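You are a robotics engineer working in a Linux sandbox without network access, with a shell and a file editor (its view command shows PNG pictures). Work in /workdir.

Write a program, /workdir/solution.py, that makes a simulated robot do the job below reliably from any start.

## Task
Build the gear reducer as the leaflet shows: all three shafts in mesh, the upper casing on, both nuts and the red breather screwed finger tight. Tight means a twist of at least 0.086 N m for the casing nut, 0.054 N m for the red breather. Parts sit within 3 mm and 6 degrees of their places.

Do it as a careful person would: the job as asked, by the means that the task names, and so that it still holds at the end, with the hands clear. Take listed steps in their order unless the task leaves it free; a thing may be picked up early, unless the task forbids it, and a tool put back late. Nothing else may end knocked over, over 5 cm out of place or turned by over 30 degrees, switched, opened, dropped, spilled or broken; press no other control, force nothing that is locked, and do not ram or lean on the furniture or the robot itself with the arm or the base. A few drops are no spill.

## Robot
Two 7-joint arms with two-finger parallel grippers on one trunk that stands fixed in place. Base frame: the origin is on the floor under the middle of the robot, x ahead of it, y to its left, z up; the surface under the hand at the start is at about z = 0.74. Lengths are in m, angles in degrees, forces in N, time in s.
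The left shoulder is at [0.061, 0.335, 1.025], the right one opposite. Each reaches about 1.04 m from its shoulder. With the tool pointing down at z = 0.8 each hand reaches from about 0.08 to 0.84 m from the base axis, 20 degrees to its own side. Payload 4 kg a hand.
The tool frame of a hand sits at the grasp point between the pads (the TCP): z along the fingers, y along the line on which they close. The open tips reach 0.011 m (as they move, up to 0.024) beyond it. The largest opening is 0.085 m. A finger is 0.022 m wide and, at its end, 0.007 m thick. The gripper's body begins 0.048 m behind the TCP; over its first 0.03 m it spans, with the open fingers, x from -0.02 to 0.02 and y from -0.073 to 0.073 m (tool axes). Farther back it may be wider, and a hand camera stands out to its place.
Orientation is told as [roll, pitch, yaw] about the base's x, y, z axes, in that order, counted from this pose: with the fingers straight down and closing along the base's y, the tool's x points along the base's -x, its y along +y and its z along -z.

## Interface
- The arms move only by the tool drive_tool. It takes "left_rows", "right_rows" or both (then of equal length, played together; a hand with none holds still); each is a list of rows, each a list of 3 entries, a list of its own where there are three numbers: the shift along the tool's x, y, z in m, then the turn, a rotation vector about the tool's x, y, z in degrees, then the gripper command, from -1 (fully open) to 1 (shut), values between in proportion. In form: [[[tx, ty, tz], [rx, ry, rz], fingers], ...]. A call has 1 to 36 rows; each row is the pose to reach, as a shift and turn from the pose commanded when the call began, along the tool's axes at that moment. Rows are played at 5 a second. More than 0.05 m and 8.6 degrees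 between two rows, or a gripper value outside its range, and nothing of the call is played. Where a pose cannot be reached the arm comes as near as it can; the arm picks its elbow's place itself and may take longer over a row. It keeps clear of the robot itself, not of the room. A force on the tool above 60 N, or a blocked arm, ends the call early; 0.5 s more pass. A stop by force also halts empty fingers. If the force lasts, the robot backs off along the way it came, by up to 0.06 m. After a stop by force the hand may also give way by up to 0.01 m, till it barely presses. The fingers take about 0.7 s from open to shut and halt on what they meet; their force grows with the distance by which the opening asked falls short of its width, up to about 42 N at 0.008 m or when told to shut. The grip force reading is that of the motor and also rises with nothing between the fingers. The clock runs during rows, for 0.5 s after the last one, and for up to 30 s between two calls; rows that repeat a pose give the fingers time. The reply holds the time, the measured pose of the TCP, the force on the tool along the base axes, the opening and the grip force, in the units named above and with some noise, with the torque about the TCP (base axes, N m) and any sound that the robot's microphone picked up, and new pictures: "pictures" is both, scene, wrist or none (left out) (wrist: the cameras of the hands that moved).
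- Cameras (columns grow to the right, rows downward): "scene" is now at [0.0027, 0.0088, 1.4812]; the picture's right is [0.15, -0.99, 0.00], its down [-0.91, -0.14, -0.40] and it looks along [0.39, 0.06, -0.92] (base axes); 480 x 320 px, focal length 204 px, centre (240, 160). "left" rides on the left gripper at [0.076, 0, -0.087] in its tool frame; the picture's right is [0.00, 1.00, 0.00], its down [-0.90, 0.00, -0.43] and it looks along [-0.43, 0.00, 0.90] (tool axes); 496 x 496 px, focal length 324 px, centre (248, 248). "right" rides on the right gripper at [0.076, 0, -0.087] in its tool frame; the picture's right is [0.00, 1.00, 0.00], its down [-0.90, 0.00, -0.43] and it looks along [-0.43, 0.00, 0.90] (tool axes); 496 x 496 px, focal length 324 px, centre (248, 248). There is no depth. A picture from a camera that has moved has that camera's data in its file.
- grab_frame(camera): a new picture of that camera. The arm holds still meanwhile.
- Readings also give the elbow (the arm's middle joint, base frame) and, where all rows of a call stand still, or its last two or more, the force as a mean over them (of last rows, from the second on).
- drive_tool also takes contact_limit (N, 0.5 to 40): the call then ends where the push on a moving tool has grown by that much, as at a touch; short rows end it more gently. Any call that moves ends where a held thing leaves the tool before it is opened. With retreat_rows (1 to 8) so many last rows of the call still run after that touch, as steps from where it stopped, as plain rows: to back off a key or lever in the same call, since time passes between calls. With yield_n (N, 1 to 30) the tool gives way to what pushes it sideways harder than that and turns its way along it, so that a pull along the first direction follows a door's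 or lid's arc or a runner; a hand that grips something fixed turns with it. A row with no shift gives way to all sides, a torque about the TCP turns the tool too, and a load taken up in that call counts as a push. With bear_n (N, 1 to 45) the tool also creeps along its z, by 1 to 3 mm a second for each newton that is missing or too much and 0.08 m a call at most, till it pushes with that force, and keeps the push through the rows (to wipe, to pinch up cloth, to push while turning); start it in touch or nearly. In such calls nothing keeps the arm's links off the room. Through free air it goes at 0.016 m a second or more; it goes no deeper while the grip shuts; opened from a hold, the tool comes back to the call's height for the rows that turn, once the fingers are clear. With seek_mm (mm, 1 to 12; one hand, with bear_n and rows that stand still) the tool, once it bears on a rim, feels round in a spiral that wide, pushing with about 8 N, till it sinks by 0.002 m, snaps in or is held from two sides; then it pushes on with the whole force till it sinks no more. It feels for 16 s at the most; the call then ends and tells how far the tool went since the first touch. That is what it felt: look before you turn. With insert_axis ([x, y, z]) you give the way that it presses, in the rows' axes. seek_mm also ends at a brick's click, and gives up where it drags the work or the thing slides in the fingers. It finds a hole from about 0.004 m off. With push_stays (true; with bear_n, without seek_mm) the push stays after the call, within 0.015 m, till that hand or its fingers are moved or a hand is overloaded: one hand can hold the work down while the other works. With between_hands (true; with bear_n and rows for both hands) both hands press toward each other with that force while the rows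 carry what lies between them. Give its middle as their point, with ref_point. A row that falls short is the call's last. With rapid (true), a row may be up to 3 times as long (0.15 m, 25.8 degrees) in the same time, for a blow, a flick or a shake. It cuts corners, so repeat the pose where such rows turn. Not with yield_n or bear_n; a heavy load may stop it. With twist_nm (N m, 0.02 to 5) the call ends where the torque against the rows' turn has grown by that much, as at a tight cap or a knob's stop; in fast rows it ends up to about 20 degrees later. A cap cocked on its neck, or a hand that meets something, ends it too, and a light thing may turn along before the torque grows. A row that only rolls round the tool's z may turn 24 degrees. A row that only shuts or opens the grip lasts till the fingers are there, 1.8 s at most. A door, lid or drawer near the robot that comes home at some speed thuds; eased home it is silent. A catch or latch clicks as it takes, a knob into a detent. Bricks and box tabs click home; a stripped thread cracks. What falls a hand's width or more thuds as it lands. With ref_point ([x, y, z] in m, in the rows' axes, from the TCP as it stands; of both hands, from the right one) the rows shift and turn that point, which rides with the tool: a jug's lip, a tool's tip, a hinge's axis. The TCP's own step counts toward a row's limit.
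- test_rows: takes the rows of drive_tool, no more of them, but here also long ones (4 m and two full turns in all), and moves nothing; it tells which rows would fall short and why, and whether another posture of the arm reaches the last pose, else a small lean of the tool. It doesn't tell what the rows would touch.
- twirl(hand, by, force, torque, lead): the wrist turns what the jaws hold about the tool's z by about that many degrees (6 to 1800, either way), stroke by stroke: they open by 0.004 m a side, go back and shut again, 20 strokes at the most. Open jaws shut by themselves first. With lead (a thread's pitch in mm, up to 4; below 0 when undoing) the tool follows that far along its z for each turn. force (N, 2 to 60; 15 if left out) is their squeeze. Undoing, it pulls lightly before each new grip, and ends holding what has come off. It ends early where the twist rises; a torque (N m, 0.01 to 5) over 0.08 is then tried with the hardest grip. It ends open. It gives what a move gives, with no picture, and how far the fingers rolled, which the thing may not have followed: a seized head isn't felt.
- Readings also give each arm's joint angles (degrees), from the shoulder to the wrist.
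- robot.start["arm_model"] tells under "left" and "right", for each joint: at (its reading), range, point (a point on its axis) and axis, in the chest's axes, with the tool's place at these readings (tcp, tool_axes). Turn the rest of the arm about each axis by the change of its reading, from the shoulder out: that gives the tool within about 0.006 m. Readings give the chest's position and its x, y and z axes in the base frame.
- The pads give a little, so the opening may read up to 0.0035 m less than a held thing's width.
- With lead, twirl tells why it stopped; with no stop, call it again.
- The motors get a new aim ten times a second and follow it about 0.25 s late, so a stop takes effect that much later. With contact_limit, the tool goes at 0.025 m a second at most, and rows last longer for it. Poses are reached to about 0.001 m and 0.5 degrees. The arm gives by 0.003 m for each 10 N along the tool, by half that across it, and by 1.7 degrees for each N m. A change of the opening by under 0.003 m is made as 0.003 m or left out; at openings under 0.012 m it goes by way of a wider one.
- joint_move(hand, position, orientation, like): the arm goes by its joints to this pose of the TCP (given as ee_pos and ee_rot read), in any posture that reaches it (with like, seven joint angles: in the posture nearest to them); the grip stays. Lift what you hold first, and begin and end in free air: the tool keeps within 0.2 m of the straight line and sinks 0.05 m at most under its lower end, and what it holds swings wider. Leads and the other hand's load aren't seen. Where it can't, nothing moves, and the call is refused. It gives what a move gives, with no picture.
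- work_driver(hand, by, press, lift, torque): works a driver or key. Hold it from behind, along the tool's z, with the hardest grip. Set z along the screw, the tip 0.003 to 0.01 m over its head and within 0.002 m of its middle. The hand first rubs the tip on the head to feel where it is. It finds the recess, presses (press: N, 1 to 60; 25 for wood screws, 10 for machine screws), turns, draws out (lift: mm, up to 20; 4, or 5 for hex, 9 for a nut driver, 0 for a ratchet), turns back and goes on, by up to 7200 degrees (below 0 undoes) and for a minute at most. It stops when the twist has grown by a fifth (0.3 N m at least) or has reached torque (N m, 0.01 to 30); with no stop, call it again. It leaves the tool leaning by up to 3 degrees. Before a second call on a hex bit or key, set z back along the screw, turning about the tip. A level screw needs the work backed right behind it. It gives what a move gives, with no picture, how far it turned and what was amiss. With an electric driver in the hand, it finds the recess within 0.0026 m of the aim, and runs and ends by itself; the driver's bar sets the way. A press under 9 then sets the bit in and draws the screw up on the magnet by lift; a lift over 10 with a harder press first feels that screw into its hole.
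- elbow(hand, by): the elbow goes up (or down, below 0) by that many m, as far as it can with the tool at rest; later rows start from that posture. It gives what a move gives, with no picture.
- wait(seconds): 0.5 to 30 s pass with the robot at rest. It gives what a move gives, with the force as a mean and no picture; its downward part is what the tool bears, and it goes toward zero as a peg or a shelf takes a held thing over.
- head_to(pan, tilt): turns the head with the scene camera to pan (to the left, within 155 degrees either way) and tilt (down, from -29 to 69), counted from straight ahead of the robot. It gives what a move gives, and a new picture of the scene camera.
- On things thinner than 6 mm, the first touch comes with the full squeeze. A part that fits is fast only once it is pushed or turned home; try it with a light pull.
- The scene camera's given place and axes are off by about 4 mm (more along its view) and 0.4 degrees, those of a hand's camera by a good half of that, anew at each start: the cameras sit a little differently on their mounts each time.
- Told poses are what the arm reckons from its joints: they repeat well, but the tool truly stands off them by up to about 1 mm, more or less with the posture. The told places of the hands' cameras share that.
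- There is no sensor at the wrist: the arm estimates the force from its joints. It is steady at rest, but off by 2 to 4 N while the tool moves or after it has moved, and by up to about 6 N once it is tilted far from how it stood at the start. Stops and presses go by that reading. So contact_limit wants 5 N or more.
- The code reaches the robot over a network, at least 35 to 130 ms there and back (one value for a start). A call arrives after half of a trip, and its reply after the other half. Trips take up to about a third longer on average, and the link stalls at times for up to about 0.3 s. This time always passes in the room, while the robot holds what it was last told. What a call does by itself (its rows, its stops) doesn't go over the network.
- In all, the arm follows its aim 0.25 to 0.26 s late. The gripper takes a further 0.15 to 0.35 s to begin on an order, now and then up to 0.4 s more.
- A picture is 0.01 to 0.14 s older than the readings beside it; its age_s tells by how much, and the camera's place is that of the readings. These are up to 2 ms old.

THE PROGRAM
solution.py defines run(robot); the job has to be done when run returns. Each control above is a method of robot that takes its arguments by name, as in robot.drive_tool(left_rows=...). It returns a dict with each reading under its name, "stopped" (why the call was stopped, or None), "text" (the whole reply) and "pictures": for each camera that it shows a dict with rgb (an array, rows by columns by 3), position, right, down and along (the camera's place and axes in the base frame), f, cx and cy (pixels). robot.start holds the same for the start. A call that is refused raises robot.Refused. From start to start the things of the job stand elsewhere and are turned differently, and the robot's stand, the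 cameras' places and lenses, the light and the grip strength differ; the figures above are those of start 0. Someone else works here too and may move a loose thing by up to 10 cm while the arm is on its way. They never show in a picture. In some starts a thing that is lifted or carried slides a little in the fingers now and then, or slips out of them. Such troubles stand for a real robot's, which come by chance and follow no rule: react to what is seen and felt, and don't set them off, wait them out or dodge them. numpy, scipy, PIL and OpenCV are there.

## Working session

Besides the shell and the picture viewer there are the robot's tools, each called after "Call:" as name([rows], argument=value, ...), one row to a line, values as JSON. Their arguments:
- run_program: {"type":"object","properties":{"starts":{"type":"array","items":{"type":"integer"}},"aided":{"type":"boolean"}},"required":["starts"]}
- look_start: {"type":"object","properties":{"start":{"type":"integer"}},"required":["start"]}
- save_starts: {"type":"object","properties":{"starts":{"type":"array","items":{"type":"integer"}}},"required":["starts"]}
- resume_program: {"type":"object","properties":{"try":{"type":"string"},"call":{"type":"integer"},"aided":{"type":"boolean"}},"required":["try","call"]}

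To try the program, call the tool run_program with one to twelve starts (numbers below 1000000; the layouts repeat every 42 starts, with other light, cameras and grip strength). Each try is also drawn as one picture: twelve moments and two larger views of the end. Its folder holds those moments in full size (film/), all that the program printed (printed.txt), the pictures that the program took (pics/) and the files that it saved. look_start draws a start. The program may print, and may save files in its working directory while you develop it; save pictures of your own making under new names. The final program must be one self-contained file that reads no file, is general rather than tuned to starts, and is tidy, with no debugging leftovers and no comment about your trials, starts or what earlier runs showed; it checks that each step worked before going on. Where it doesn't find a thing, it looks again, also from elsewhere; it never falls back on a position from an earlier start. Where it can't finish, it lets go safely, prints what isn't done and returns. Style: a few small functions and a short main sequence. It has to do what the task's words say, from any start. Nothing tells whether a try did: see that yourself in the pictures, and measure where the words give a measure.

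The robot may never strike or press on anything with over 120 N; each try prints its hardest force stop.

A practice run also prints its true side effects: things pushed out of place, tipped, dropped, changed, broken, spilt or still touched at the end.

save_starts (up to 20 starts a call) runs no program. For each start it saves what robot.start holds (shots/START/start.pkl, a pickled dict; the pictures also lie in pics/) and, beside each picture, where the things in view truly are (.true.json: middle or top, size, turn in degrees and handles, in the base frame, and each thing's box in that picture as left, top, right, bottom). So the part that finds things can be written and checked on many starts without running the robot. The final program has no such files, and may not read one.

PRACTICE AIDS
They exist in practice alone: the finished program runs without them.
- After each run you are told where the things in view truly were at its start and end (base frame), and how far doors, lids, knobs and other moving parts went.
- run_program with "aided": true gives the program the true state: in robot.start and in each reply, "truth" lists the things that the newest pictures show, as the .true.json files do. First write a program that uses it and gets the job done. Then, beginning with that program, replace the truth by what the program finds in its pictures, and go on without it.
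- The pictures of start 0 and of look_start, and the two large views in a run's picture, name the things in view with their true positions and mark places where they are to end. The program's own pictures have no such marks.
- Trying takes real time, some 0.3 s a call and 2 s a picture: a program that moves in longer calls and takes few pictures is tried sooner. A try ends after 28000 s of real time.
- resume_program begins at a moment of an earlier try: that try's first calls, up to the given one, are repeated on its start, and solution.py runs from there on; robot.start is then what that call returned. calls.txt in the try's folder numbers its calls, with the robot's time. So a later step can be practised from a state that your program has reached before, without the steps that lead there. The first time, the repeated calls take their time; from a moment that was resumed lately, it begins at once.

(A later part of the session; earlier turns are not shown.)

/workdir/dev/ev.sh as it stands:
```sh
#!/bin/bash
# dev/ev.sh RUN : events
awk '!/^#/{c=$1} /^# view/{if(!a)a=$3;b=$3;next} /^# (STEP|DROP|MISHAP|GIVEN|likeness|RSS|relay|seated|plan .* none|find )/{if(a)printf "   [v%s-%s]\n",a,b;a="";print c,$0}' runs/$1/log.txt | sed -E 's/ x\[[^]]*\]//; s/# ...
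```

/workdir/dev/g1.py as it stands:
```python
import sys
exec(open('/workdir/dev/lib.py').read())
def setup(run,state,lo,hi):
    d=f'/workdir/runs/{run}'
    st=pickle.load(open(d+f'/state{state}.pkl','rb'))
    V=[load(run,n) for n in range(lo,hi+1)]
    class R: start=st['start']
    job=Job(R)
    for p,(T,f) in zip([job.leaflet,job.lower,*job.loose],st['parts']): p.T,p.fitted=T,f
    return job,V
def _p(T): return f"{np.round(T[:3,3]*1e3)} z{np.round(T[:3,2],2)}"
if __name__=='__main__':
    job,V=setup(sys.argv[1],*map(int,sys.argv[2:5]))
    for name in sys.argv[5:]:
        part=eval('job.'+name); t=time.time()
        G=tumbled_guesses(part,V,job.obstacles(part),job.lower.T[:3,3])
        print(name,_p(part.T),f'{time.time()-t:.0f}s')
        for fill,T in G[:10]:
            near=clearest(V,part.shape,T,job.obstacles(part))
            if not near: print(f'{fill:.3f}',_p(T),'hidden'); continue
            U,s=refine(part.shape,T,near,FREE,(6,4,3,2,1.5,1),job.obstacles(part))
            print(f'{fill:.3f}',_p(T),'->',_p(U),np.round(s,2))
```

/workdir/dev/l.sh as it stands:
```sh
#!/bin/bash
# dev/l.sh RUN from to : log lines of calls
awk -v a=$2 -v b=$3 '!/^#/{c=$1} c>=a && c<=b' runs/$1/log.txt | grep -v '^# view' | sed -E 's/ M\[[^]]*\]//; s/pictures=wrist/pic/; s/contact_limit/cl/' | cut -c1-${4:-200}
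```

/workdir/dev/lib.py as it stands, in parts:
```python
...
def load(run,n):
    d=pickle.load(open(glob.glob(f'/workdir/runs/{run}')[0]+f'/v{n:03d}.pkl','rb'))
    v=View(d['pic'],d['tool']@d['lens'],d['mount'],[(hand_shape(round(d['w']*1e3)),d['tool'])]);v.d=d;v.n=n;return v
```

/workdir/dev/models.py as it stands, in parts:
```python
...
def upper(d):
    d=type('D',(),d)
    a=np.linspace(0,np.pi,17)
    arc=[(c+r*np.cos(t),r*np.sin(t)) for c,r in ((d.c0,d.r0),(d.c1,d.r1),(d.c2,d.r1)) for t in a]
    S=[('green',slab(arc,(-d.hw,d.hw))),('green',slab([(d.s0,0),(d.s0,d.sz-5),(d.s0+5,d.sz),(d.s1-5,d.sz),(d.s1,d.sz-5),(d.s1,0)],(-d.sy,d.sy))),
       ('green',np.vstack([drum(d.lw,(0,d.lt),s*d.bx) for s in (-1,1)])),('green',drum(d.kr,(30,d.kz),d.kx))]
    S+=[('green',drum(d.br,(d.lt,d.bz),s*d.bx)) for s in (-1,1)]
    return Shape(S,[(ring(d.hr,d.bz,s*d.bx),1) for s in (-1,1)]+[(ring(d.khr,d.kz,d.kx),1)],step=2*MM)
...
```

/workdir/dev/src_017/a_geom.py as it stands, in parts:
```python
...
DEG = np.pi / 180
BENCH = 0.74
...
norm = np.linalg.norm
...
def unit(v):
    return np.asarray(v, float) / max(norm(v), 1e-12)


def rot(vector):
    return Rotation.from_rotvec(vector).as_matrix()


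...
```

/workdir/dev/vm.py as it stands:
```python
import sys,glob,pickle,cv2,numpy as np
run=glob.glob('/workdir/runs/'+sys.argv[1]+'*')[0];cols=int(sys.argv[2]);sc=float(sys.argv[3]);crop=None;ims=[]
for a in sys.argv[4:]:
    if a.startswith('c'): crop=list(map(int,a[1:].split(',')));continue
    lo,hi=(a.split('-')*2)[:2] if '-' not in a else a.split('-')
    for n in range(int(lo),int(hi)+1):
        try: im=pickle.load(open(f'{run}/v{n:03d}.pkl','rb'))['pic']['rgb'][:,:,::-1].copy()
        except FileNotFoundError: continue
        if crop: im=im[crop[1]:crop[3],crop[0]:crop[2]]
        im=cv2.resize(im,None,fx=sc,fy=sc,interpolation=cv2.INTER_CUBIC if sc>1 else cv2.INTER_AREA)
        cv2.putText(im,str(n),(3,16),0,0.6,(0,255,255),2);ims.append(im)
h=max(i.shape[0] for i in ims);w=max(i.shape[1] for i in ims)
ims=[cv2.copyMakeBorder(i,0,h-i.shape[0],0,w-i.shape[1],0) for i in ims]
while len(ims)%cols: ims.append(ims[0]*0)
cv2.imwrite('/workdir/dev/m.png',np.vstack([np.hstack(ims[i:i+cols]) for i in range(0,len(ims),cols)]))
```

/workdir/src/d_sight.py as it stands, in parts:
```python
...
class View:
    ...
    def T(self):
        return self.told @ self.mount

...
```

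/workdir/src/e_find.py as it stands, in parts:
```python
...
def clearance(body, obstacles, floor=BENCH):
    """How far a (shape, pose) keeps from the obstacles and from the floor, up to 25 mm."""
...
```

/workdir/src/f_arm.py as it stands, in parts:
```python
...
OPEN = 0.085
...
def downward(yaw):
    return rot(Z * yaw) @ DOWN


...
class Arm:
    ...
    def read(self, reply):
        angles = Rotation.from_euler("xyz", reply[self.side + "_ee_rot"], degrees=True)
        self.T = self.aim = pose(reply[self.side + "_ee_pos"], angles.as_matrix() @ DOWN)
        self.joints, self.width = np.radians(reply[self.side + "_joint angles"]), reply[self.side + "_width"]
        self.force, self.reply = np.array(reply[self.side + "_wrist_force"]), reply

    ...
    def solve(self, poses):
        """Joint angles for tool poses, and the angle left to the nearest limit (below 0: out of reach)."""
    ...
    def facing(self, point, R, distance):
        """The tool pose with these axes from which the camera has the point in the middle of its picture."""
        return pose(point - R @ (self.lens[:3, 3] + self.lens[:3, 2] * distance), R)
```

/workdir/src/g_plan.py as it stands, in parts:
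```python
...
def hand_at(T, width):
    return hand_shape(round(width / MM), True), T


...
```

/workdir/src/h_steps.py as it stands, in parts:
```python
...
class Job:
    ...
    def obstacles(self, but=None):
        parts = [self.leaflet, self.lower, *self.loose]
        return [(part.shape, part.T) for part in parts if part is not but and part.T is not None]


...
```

```bash
cd /workdir && cat > dev/t5.py <<'EOF'
exec(open('/workdir/dev/g1.py').read().split("if __name__")[0])
job,V=setup('018_start51',6,1,2)
print(_p(job.leaflet.T), job.leaflet.T[:3,0], _p(job.upper.T), job.upper.T[:3,0])
point=job.upper.T[:3,3]
for arm in job.arms:
  for distance in (0.2,0.28):
    for pitch in (35,5,-20):
        yaw=90*arm.sign
        across = np.cross(unit((point - arm.pivots[0]) * (1, 1, 0)), Z)
        changes = sorted(itertools.product((0, 8, -8, 16, -16, 24, 32, 40), (0, 45, -45, 90, -90, 135, -135)), key=lambda change: abs(change[0]) + abs(change[1]) / 3)
        stands = [arm.facing(point, rot(across * lean * DEG) @ downward((yaw + turn) * DEG) @ rot(Y * pitch * DEG), distance) for lean, turn in changes]
        room=arm.solve(stands)[1]; cl=np.array([clearance(hand_at(s, OPEN), job.obstacles(), BENCH + 0.06) for s in stands])
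        print(arm.side,distance,pitch,(room>10*DEG).sum(),(cl>0.02).sum(),[c for c,r,k in zip(changes,room,cl) if r>10*DEG and k>0.02][:5])
print([ (t['name'],t['centre']) for t in load('018_start51',110).d['truth']])
EOF
python3 dev/t5.py; dev/ev.sh 018_start51 130 | sed -n '/STEP 5/,/STEP 8/p'; for d in runs/01[78]*; do awk '!/^#/{match($0,/q\[[^]]*\]/); split(substr($0,RSTART+2,RLENGTH-3),q," "); a=q[3]<0?-q[3]:q[3]; if($1>4){n++; if(a>50)b++; if(a>75)c++}} END{print n,b+0,c+0}' $d/log.txt; done | tr '\n' ';'
```

```text
[931. -65. 740.] z[ 0. -0.  1.] [-6.43374578e-02  9.97928153e-01  3.05634569e-04] [774. -60. 739.] z[0. 0. 1.] [ 0.07706863 -0.99701887  0.00371536]
left 0.2 35 16 0 []
left 0.2 5 15 7 []
left 0.2 -20 18 0 []
left 0.28 35 17 39 [(8, 0), (0, 45), (16, 0), (-8, 45), (24, 0)]
left 0.28 5 19 49 [(16, 0), (24, 0), (16, 45), (16, -45), (32, 0)]
left 0.28 -20 18 31 [(0, -90), (16, -45), (32, 0), (8, -90), (40, 0)]
right 0.2 35 19 0 []
right 0.2 5 20 7 []
right 0.2 -20 23 0 []
right 0.28 35 22 38 [(8, 0), (0, -45), (16, 0), (-8, -45), (24, 0)]
right 0.28 5 16 47 [(16, 0), (24, 0), (16, 45), (16, -45), (24, 45)]
right 0.28 -20 23 32 [(8, 45), (24, 0), (0, 90), (16, 45), (32, 0)]
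[('output shaft', [0.594, -0.145, 0.794]), ('countershaft', [0.58, -0.1, 0.794]), ('pinion shaft', [0.566, -0.055, 0.794]), ('upper casing', [0.774, -0.06, 0.764]), ('casing nut', [0.708, -0.235, 0.745]), ('casing nut', [0.552, -0.293, 0.745]), ('leaflet', [0.912, -0.067, 0.873]), ('plug block', [0.545, -0.43, 0.746]), ('shaft rest', [0.622, 0.178, 0.758])]
138 STEP 5 upper casing
   [v52-54]
153 DROP upper casing [0.1, 35.2, 47.9] z[-0.004, -0.002, 1.0]
155 MISHAP dropped on purpose
155 STEP 6 upper casing
   [v55-72]
197 likeness upper casing [0.65, 0.65]
197 find upper casing [774.4, -59.8, 739.3] z[0.005, 0.004, 1.0] [6.2s]
197 MISHAP the upper casing is not where it was
197 STEP 7 upper casing
   [v73-90]
238 MISHAP the upper casing is not where it was
238 GIVEN UP upper casing
238 STEP 8 casing nut
61 6 0;281 6 0;568 73 22;277 44 9;61 10 0;276 17 0;62 0 0;588 66 8;570 47 12;707 76 15;979 89 12;828 134 36;1376 103 26;669 74 18;
```

View /workdir/runs/018_start51/film.png

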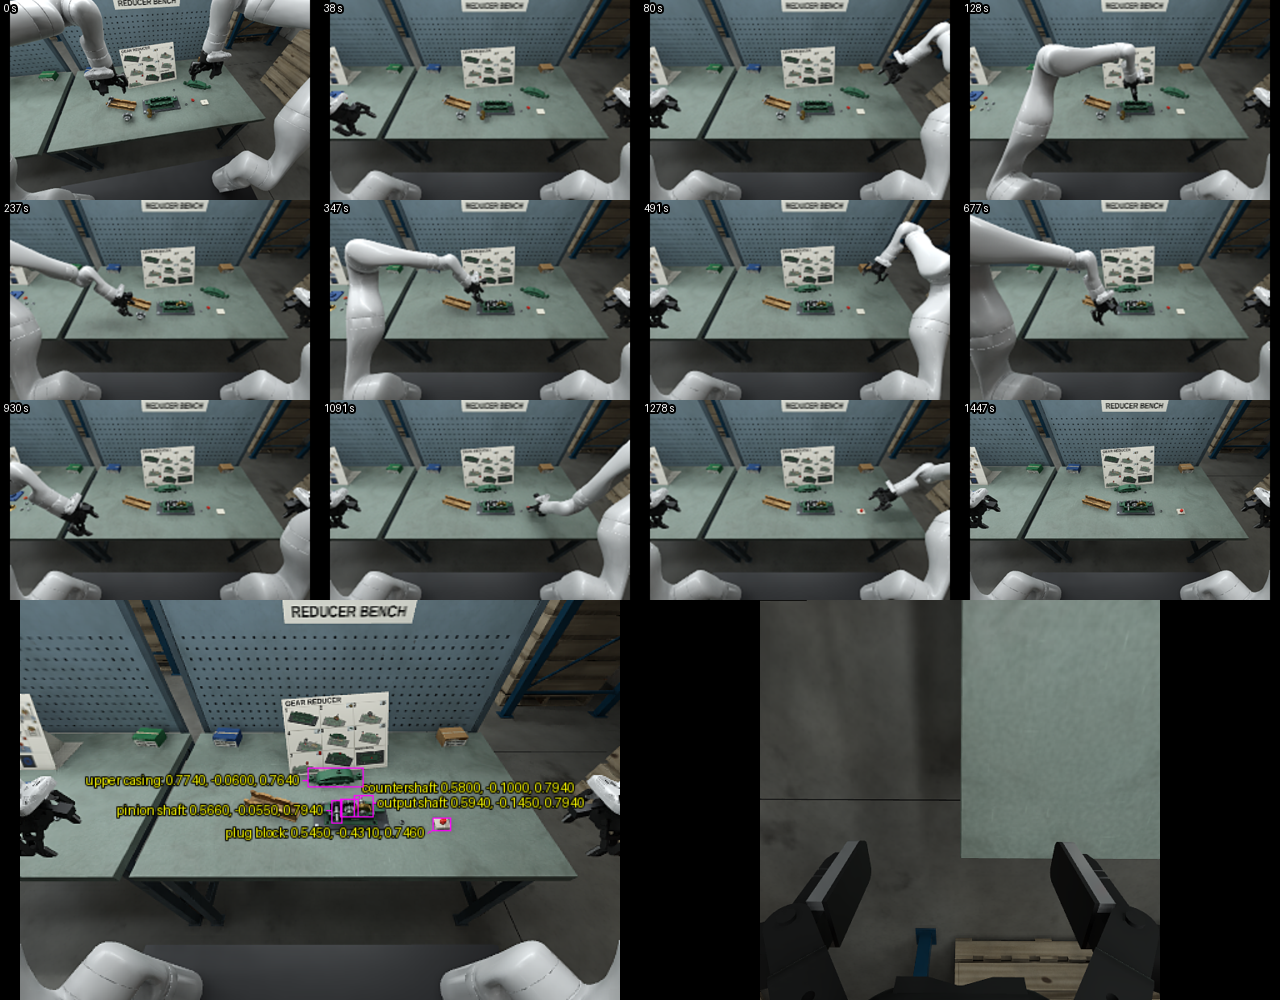

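```bash
cd /workdir && dev/ev.sh 018_start46 130 | sed -n '/STEP 3/,/STEP 7/p'; dev/l.sh 018_start46 276 293 230; dev/l.sh 018_start46 383 393 230
```

```text
89 STEP 3 countershaft
   [v38-41]
104 MISHAP the left arm: stopped in row 12 (left hand): the held thing left the tool
104 STEP 4 countershaft
   [v42-59]
146 likeness shaft rest [0.0]
146 find shaft rest None [1.4s]
146 likeness countershaft [0.48, 0.0]
146 find countershaft [537.5, 11.1, 767.2] z[-0.026, 0.83, 0.557] [26.3s]
   [v60-77]
185 likeness shaft rest [0.0]
185 find shaft rest None [2.4s]
   [v78-81]
200 MISHAP the left arm: stopped in row 18 (left hand): the held thing left the tool
200 STEP 5 countershaft
   [v82-99]
242 likeness shaft rest [0.0]
242 find shaft rest None [1.4s]
242 likeness countershaft [0.42, 0.43]
242 find countershaft [504.0, 35.0, 770.5] z[0.918, 0.275, 0.287] [27.9s]
   [v100-117]
280 likeness shaft rest [0.0]
280 find shaft rest None [2.3s]
   [v118-119]
285 plan countershaft none
   [v120-121]
293 relay FAILED the countershaft has shifted in the fingers
293 MISHAP the countershaft has shifted in the fingers
293 GIVEN UP countershaft
293 STEP 6 pinion shaft
   [v122-139]
339 likeness shaft rest [0.0]
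339 find shaft rest None [1.4s]
   [v140-157]
378 likeness shaft rest [0.0]
378 find shaft rest None [2.4s]
   [v158-162]
393 MISHAP the pinion shaft has shifted in the fingers
393 STEP 7 pinion shaft
276 648.4 r D 1 pic p[404.8 -491.0 923.8] r[-3.3 32.3 -46.8] F[0.6 1.2 0.9] w85.1 g0.2 q[-50.0 46.0 -38.0 80.0 13.0 92.0 146.0]   
277 650.6 r D 8 p[560.4 -480.1 929.8] r[0.1 25.4 -45.0] F[-0.8 -0.3 1.6] w85.1 g0.0 q[-35.0 57.0 -36.0 49.0 15.0 101.0 143.0]   
278 651.4 r D 1 pic p[560.4 -480.1 929.8] r[0.1 25.4 -45.0] F[-0.7 -0.3 1.8] w85.1 g0.0 q[-35.0 57.0 -36.0 49.0 15.0 101.0 143.0]   
279 653.4 r D 7 p[688.4 -469.4 929.1] r[8.9 11.5 -41.9] F[-0.6 1.4 0.1] w85.1 g0.1 q[-27.0 63.0 -36.0 31.0 18.0 96.0 145.0]   
280 654.1 r D 1 pic p[688.4 -469.4 929.3] r[8.9 11.5 -41.9] F[-0.7 0.8 0.3] w85.1 g0.1 q[-27.0 63.0 -36.0 31.0 18.0 96.0 145.0]   
# still upper casing 0.7
# still plug block 0.66
# still pinion shaft 0.43
# still countershaft 0.42
# still red breather 0.44
# still casing nut 0.61
# still casing nut 0.6
# likeness shaft rest [0.0]
# find shaft rest None [2.3s]
281 662.4 r D 14 p[349.9 -619.8 980.1] r[0.2 0.1 -90.0] F[0.7 0.2 0.3] w85.1 g0.1 q[-66.0 20.0 -27.0 98.0 10.0 65.0 126.0]   
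282 667.0 l D 20 p[505.1 80.0 851.4] r[0.2 34.9 90.1] F[0.8 0.4 -2.1] w85.1 g0.1 q[-16.0 45.0 -39.0 103.0 -15.0 31.0 90.0]   
283 667.7 l D 1 pic p[505.2 80.3 851.5] r[0.2 34.9 90.1] F[0.8 0.4 -2.1] w85.1 g0.3 q[-16.0 45.0 -39.0 103.0 -15.0 31.0 90.0]   
284 669.7 l D 7 p[505.5 32.7 863.4] r[0.1 5.0 90.2] F[0.3 0.3 -0.5] w85.1 g0.1 q[24.0 40.0 -12.0 86.0 4.0 53.0 54.0]   
285 670.5 l D 1 pic p[505.4 32.8 863.2] r[0.1 5.0 90.2] F[0.4 0.3 -0.5] w85.1 g0.1 q[24.0 40.0 -12.0 86.0 4.0 52.0 54.0]   
# settle countershaft v[118, 119] [504.5, 34.7, 770.3] z[0.91, 0.291, 0.296] x[0.205, 0.305, -0.93] moved [-0.0, 0.3, 0.1] s[0.48, 0.49]
# plan countershaft none
# plan countershaft left grip [512.7, 37.4, 786.0] z[0.0, 0.0, -1.0] x[-0.953, -0.304, 0.0] to [480.0, 157.1, 784.7] z[0.0, 0.296, -0.955] x[-0.0, 0.955, 0.296]
286 676.6 l D 13 p[512.9 37.2 831.1] r[0.0 -0.1 17.8] F[0.6 0.4 -1.1] w85.1 g0.1 q[18.0 47.0 -26.0 83.0 23.0 56.0 112.0]   
287 677.4 l D 1 pic p[512.9 37.2 831.2] r[0.0 -0.1 17.8] F[0.5 0.4 -1.0] w85.1 g0.1 q[18.0 47.0 -26.0 83.0 23.0 56.0 112.0]   
# reach_for COUNTER v[120] [504.5, 34.3, 770.6] z[0.91, 0.292, 0.294] x[0.203, 0.306, -0.93] moved [-0.0, -0.4, 0.3] [0.0, 0.1, 0.1] s[0.58]
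288 679.0 l D 3 p[512.9 37.2 831.2] r[0.0 -0.1 17.8] F[0.6 0.4 -1.1] w75.2 g0.0 q[18.0 47.0 -26.0 83.0 23.0 56.0 112.0]   
289 679.9 l D 2 p[512.9 37.1 805.9] r[0.0 -0.1 17.8] F[0.4 -0.2 0.0] w75.2 g0.1 q[18.0 49.0 -26.0 84.0 24.0 53.0 111.0]   
290 681.9 l D 7 cl=10 p[512.9 36.8 785.5] r[0.0 -0.1 17.8] F[1.0 -0.7 0.3] w75.2 g0.2 q[19.0 50.0 -25.0 85.0 25.0 50.0 110.0]   
291 683.6 l D 3 p[513.1 37.7 786.3] r[0.1 0.1 17.8] F[1.0 0.6 -0.1] w64.4 g34.5 q[18.0 50.0 -25.0 85.0 25.0 50.0 110.0]   
292 686.0 l D 4 p[514.2 37.2 803.5] r[-0.1 -0.3 17.8] F[2.0 -0.5 2.3] w56.9 g34.6 q[18.0 49.0 -26.0 84.0 25.0 52.0 111.0]   
293 686.8 l D 1 pic p[514.1 37.2 803.5] r[-0.1 -0.3 17.8] F[2.0 -0.4 2.3] w56.9 g34.0 q[18.0 49.0 -26.0 84.0 25.0 52.0 111.0]   
# check_load COUNTER v[121] [507.4, 33.8, 787.7] z[0.899, 0.278, 0.339] x[0.25, 0.31, -0.917] moved [1.8, 0.0, -0.0] [0.5, -2.3, -0.7] s[0.14]
# check_load COUNTER v[121] [508.4, 34.0, 785.2] z[0.896, 0.265, 0.357] x[0.272, 0.307, -0.912] moved [2.8, 0.2, -2.6] [0.6, -3.4, -1.5] s[0.19]
# relay FAILED the countershaft has shifted in the fingers
# MISHAP the countershaft has shifted in the fingers
# ENDED 5 call 293 cpu 43
# GIVEN UP countershaft
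# STEP 6 pinion shaft
383 858.7 l D 1 pic p[412.4 289.3 875.5] r[-0.3 5.2 89.7] F[0.3 1.0 -1.6] w85.1 g0.1 q[10.0 20.0 10.0 119.0 -13.0 42.0 100.0]   
# settle pinion shaft v[158, 159] [412.7, 291.1, 781.7] z[0.971, -0.238, 0.012] x[0.212, 0.835, -0.507] moved [0.5, -0.1, 0.0] s[0.54, 0.58]
# plan pinion shaft left grip [412.4, 291.2, 807.1] z[0.012, -0.003, -1.0] x[-0.238, -0.971, 0.0] to [430.1, -5.4, 819.4] z[-0.0, -0.0, -1.0] x[0.0, -1.0, -0.0]
384 860.8 l D 6 p[412.3 290.9 852.5] r[-0.4 0.2 76.3] F[0.7 0.3 0.4] w85.1 g0.0 q[12.0 23.0 8.0 120.0 -6.0 37.0 104.0]   
385 861.6 l D 1 pic p[412.3 290.9 852.5] r[-0.4 0.2 76.4] F[0.7 0.4 0.5] w85.1 g0.1 q[12.0 23.0 8.0 120.0 -6.0 37.0 104.0]   
# reach_for PINION v[160] [412.8, 290.7, 781.6] z[0.972, -0.237, 0.009] x[0.208, 0.836, -0.507] moved [0.1, -0.3, -0.1] [0.0, 0.2, 0.1] s[0.56]
386 863.1 l D 3 p[412.3 290.9 852.6] r[-0.4 0.2 76.4] F[0.8 0.3 0.5] w67.1 g0.1 q[12.0 23.0 8.0 120.0 -6.0 37.0 104.0]   
387 864.1 l D 2 p[412.6 290.8 826.7] r[-0.6 0.1 76.4] F[0.9 0.9 1.0] w67.1 g0.0 q[12.0 26.0 7.0 122.0 -7.0 32.0 104.0]   
388 866.0 l D 7 cl=10 p[412.3 290.8 806.7] r[-0.6 0.1 76.4] F[0.9 0.6 1.3] w67.1 g0.0 q[11.0 29.0 7.0 123.0 -7.0 28.0 105.0]   
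389 868.1 l D 3 p[412.3 291.0 807.0] r[-0.6 -0.3 76.4] F[1.0 -0.4 0.6] w56.0 g35.0 q[12.0 29.0 7.0 123.0 -7.0 28.0 104.0]   
390 869.4 l D 4 p[412.5 291.3 821.0] r[-0.6 -0.3 76.4] F[0.5 0.2 -3.7] w56.0 g34.8 q[12.0 27.0 7.0 123.0 -6.0 30.0 104.0]   
391 870.2 l D 1 pic p[412.3 291.3 820.8] r[-0.5 -0.3 76.4] F[0.5 0.1 -3.8] w56.0 g34.7 q[12.0 27.0 7.0 123.0 -6.0 30.0 104.0]   
# check_load PINION v[161] [412.9, 291.5, 795.6] z[0.971, -0.239, -0.0] x[0.207, 0.843, -0.496] moved [0.2, 0.4, 0.1] [0.8, 0.2, -0.1] s[0.65]
392 880.0 l D 26 p[429.5 -5.3 865.0] r[-0.1 0.1 89.6] F[1.2 -1.1 -1.2] w55.6 g33.2 q[52.0 36.0 16.0 92.0 -12.0 53.0 58.0]   
# carry  [4.1s]
393 880.8 l D 1 pic p[429.5 -5.4 865.2] r[-0.1 0.1 89.6] F[1.2 -1.2 -1.2] w55.6 g32.8 q[52.0 36.0 16.0 92.0 -12.0 53.0 58.0]   
# check_load PINION v[162] [429.6, -4.3, 840.0] z[1.0, -0.022, -0.017] x[0.01, 0.866, -0.5] moved [-0.3, 1.0, 0.1] [0.1, 0.5, -0.6] s[0.18]
# check_load PINION v[162] [429.6, -0.1, 835.5] z[1.0, -0.018, -0.018] x[0.01, 0.917, -0.398] moved [-0.3, 5.2, -4.5] [6.7, 0.5, -0.5] s[0.2]
# MISHAP the pinion shaft has shifted in the fingers
# ENDED 6 call 393 cpu 14
# STEP 7 pinion shaft
```

```bash
cd /workdir && python3 dev/vm.py 018_start46 3 0.9 118 120 121 161 162 42
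```

```text
(no output)
```

View /workdir/dev/m.png

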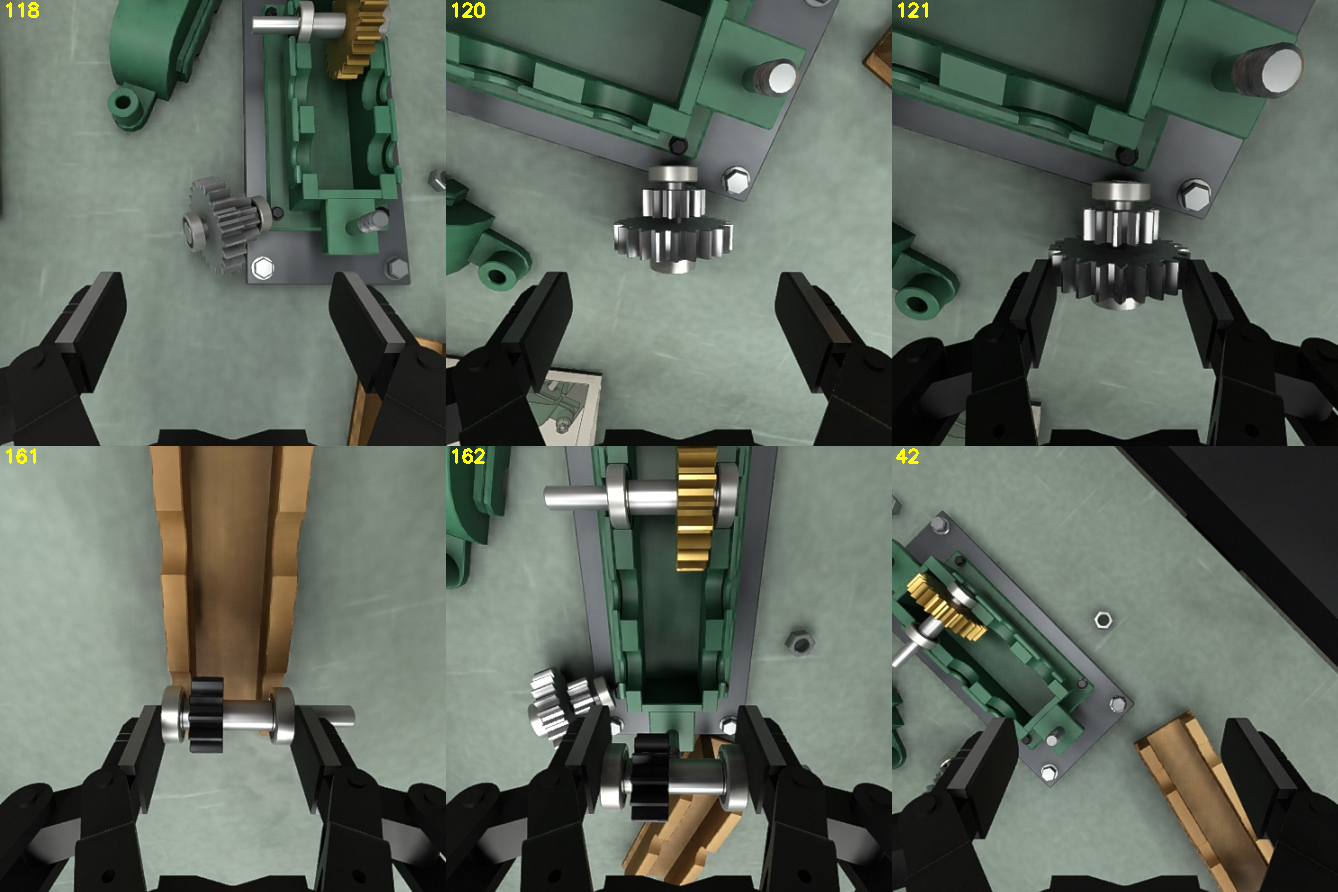

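```bash
cd /workdir && python3 - <<'EOF'
import glob,re,numpy as np
n=0
for d in sorted(glob.glob('runs/01[5-8]*')):
    L=open(d+'/log.txt').read().split('\n')
    for i,l in enumerate(L):
        if l.startswith('# check_load') and not L[i+1].startswith('# check_load'):
            m=re.search(r'check_load (\w+) v\[(\d+)\].*moved (\[.*?\]) (\[.*?\]) s\[(.*)\]',l)
            if not m: continue
            n+=1
            a,b,s=eval(m[3]),eval(m[4]),float(m[5])
            if np.linalg.norm(a)>2 or np.linalg.norm(b)>3 or s<0.42: print(d[5:],m[1],m[2],a,b,s)
print(n)
EOF
```

```text
015_start0 NUT 106 [-1.0, 1.5, -2.8] [17.3, 6.5, 1.9] 0.43
015_start0 NUT 109 [0.3, 2.7, -2.8] [15.6, -2.7, 2.1] 0.39
015_start0 NUT 112 [1.9, 0.8, -1.1] [10.3, -2.7, 0.6] 0.69
015_start0 BREATHER 120 [-1.9, 2.3, 0.9] [0.5, 1.8, -1.4] 0.57
016_start1 OUTPUT 39 [0.1, 0.6, -2.7] [1.3, -0.4, -0.1] 0.64
016_start12 UPPER 59 [-0.1, 0.7, -6.6] [1.2, 0.3, 0.1] 0.59
016_start12 BREATHER 81 [1.7, 0.2, -0.7] [-1.5, 3.1, -1.0] 0.5
016_start12 BREATHER 85 [-0.1, 0.1, -0.8] [-1.1, 2.8, 0.1] 0.55
016_start12 BREATHER 86 [0.1, -0.7, 0.1] [-3.5, -0.2, 1.1] 0.5
016_start12 BREATHER 90 [0.3, 0.1, 1.0] [0.9, -1.9, -0.1] 0.39
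016_start25 NUT 60 [-0.1, 0.2, 1.4] [-1.1, -2.6, -0.3] 0.26
016_start25 NUT 83 [0.3, 0.1, 0.3] [2.3, -2.3, 0.4] 0.34
016_start25 NUT 88 [-1.2, 0.2, 0.1] [-1.1, -3.2, -1.4] 0.26
016_start25 NUT 109 [-0.3, 0.3, 1.0] [-0.8, -3.3, -0.4] 0.26
016_start25 NUT 130 [-0.9, 0.1, 0.2] [-0.8, -3.0, -0.7] 0.29
016_start25 NUT 151 [-2.0, 0.6, -1.4] [-1.4, -4.6, 0.1] 0.27
016_start25 NUT 172 [-0.2, 0.3, 0.8] [-0.9, -3.3, 0.4] 0.31
016_start25 NUT 173 [0.0, 0.1, 0.1] [1.2, -0.3, 0.3] 0.34
016_start25 BREATHER 181 [-0.1, -0.5, 0.5] [-3.2, 1.2, -0.7] 0.53
016_start25 BREATHER 182 [-0.3, -0.4, 1.2] [-2.9, 1.8, 0.3] 0.63
016_start28 BREATHER 101 [-1.3, 1.6, 0.9] [0.2, 0.4, 0.8] 0.5
016_start28 BREATHER 106 [0.2, 0.1, 1.0] [1.6, -1.0, -0.3] 0.41
016_start3 NUT 84 [0.8, -1.0, -0.4] [3.2, 2.9, 0.8] 0.41
016_start3 NUT 110 [-0.1, 0.1, 0.8] [1.6, 3.4, -0.2] 0.48
016_start6 NUT 151 [-0.9, -1.8, -3.7] [-0.4, -1.3, 0.1] 0.27
016_start6 NUT 173 [0.7, -0.9, 0.3] [-2.2, 0.1, -1.1] 0.27
016_start6 NUT 195 [-0.6, -1.3, -2.3] [-0.3, -0.2, -0.5] 0.27
016_start6 NUT 217 [-1.3, -2.1, -3.3] [-0.2, -1.1, -0.4] 0.26
016_start6 NUT 239 [0.1, -1.2, -0.7] [-1.0, 0.4, -1.7] 0.26
017_start13 NUT 67 [-0.3, -0.4, 0.0] [-0.4, 0.2, -0.3] 0.35
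017_start19 OUTPUT 112 [0.5, -1.6, 1.6] [-3.2, 0.8, 0.1] 0.27
017_start19 OUTPUT 152 [-0.1, -2.0, -0.1] [-2.0, 0.8, 0.5] 0.28
017_start2 NUT 66 [-1.5, -0.8, 0.9] [-3.0, 2.1, 0.8] 0.47
017_start8 PINION 49 [0.1, 0.3, -1.9] [4.9, -0.5, -0.0] 0.52
017_start8 NUT 62 [0.4, -0.0, -2.6] [0.2, -0.2, 0.6] 0.5
017_start8 NUT 88 [0.8, -0.4, 0.0] [-0.4, -0.2, -0.1] 0.41
017_start8 BREATHER 193 [0.2, 0.1, 0.1] [-0.8, -0.7, 0.6] 0.37
018_start42 UPPER 77 [-0.3, -2.2, -7.2] [0.6, 0.3, -0.0] 0.67
018_start46 COUNTER 121 [2.8, 0.2, -2.6] [0.6, -3.4, -1.5] 0.19
018_start46 PINION 162 [-0.3, 5.2, -4.5] [6.7, 0.5, -0.5] 0.2
018_start47 BREATHER 291 [-2.4, 3.3, 2.6] [-0.8, 1.2, 0.3] 0.53
301
```

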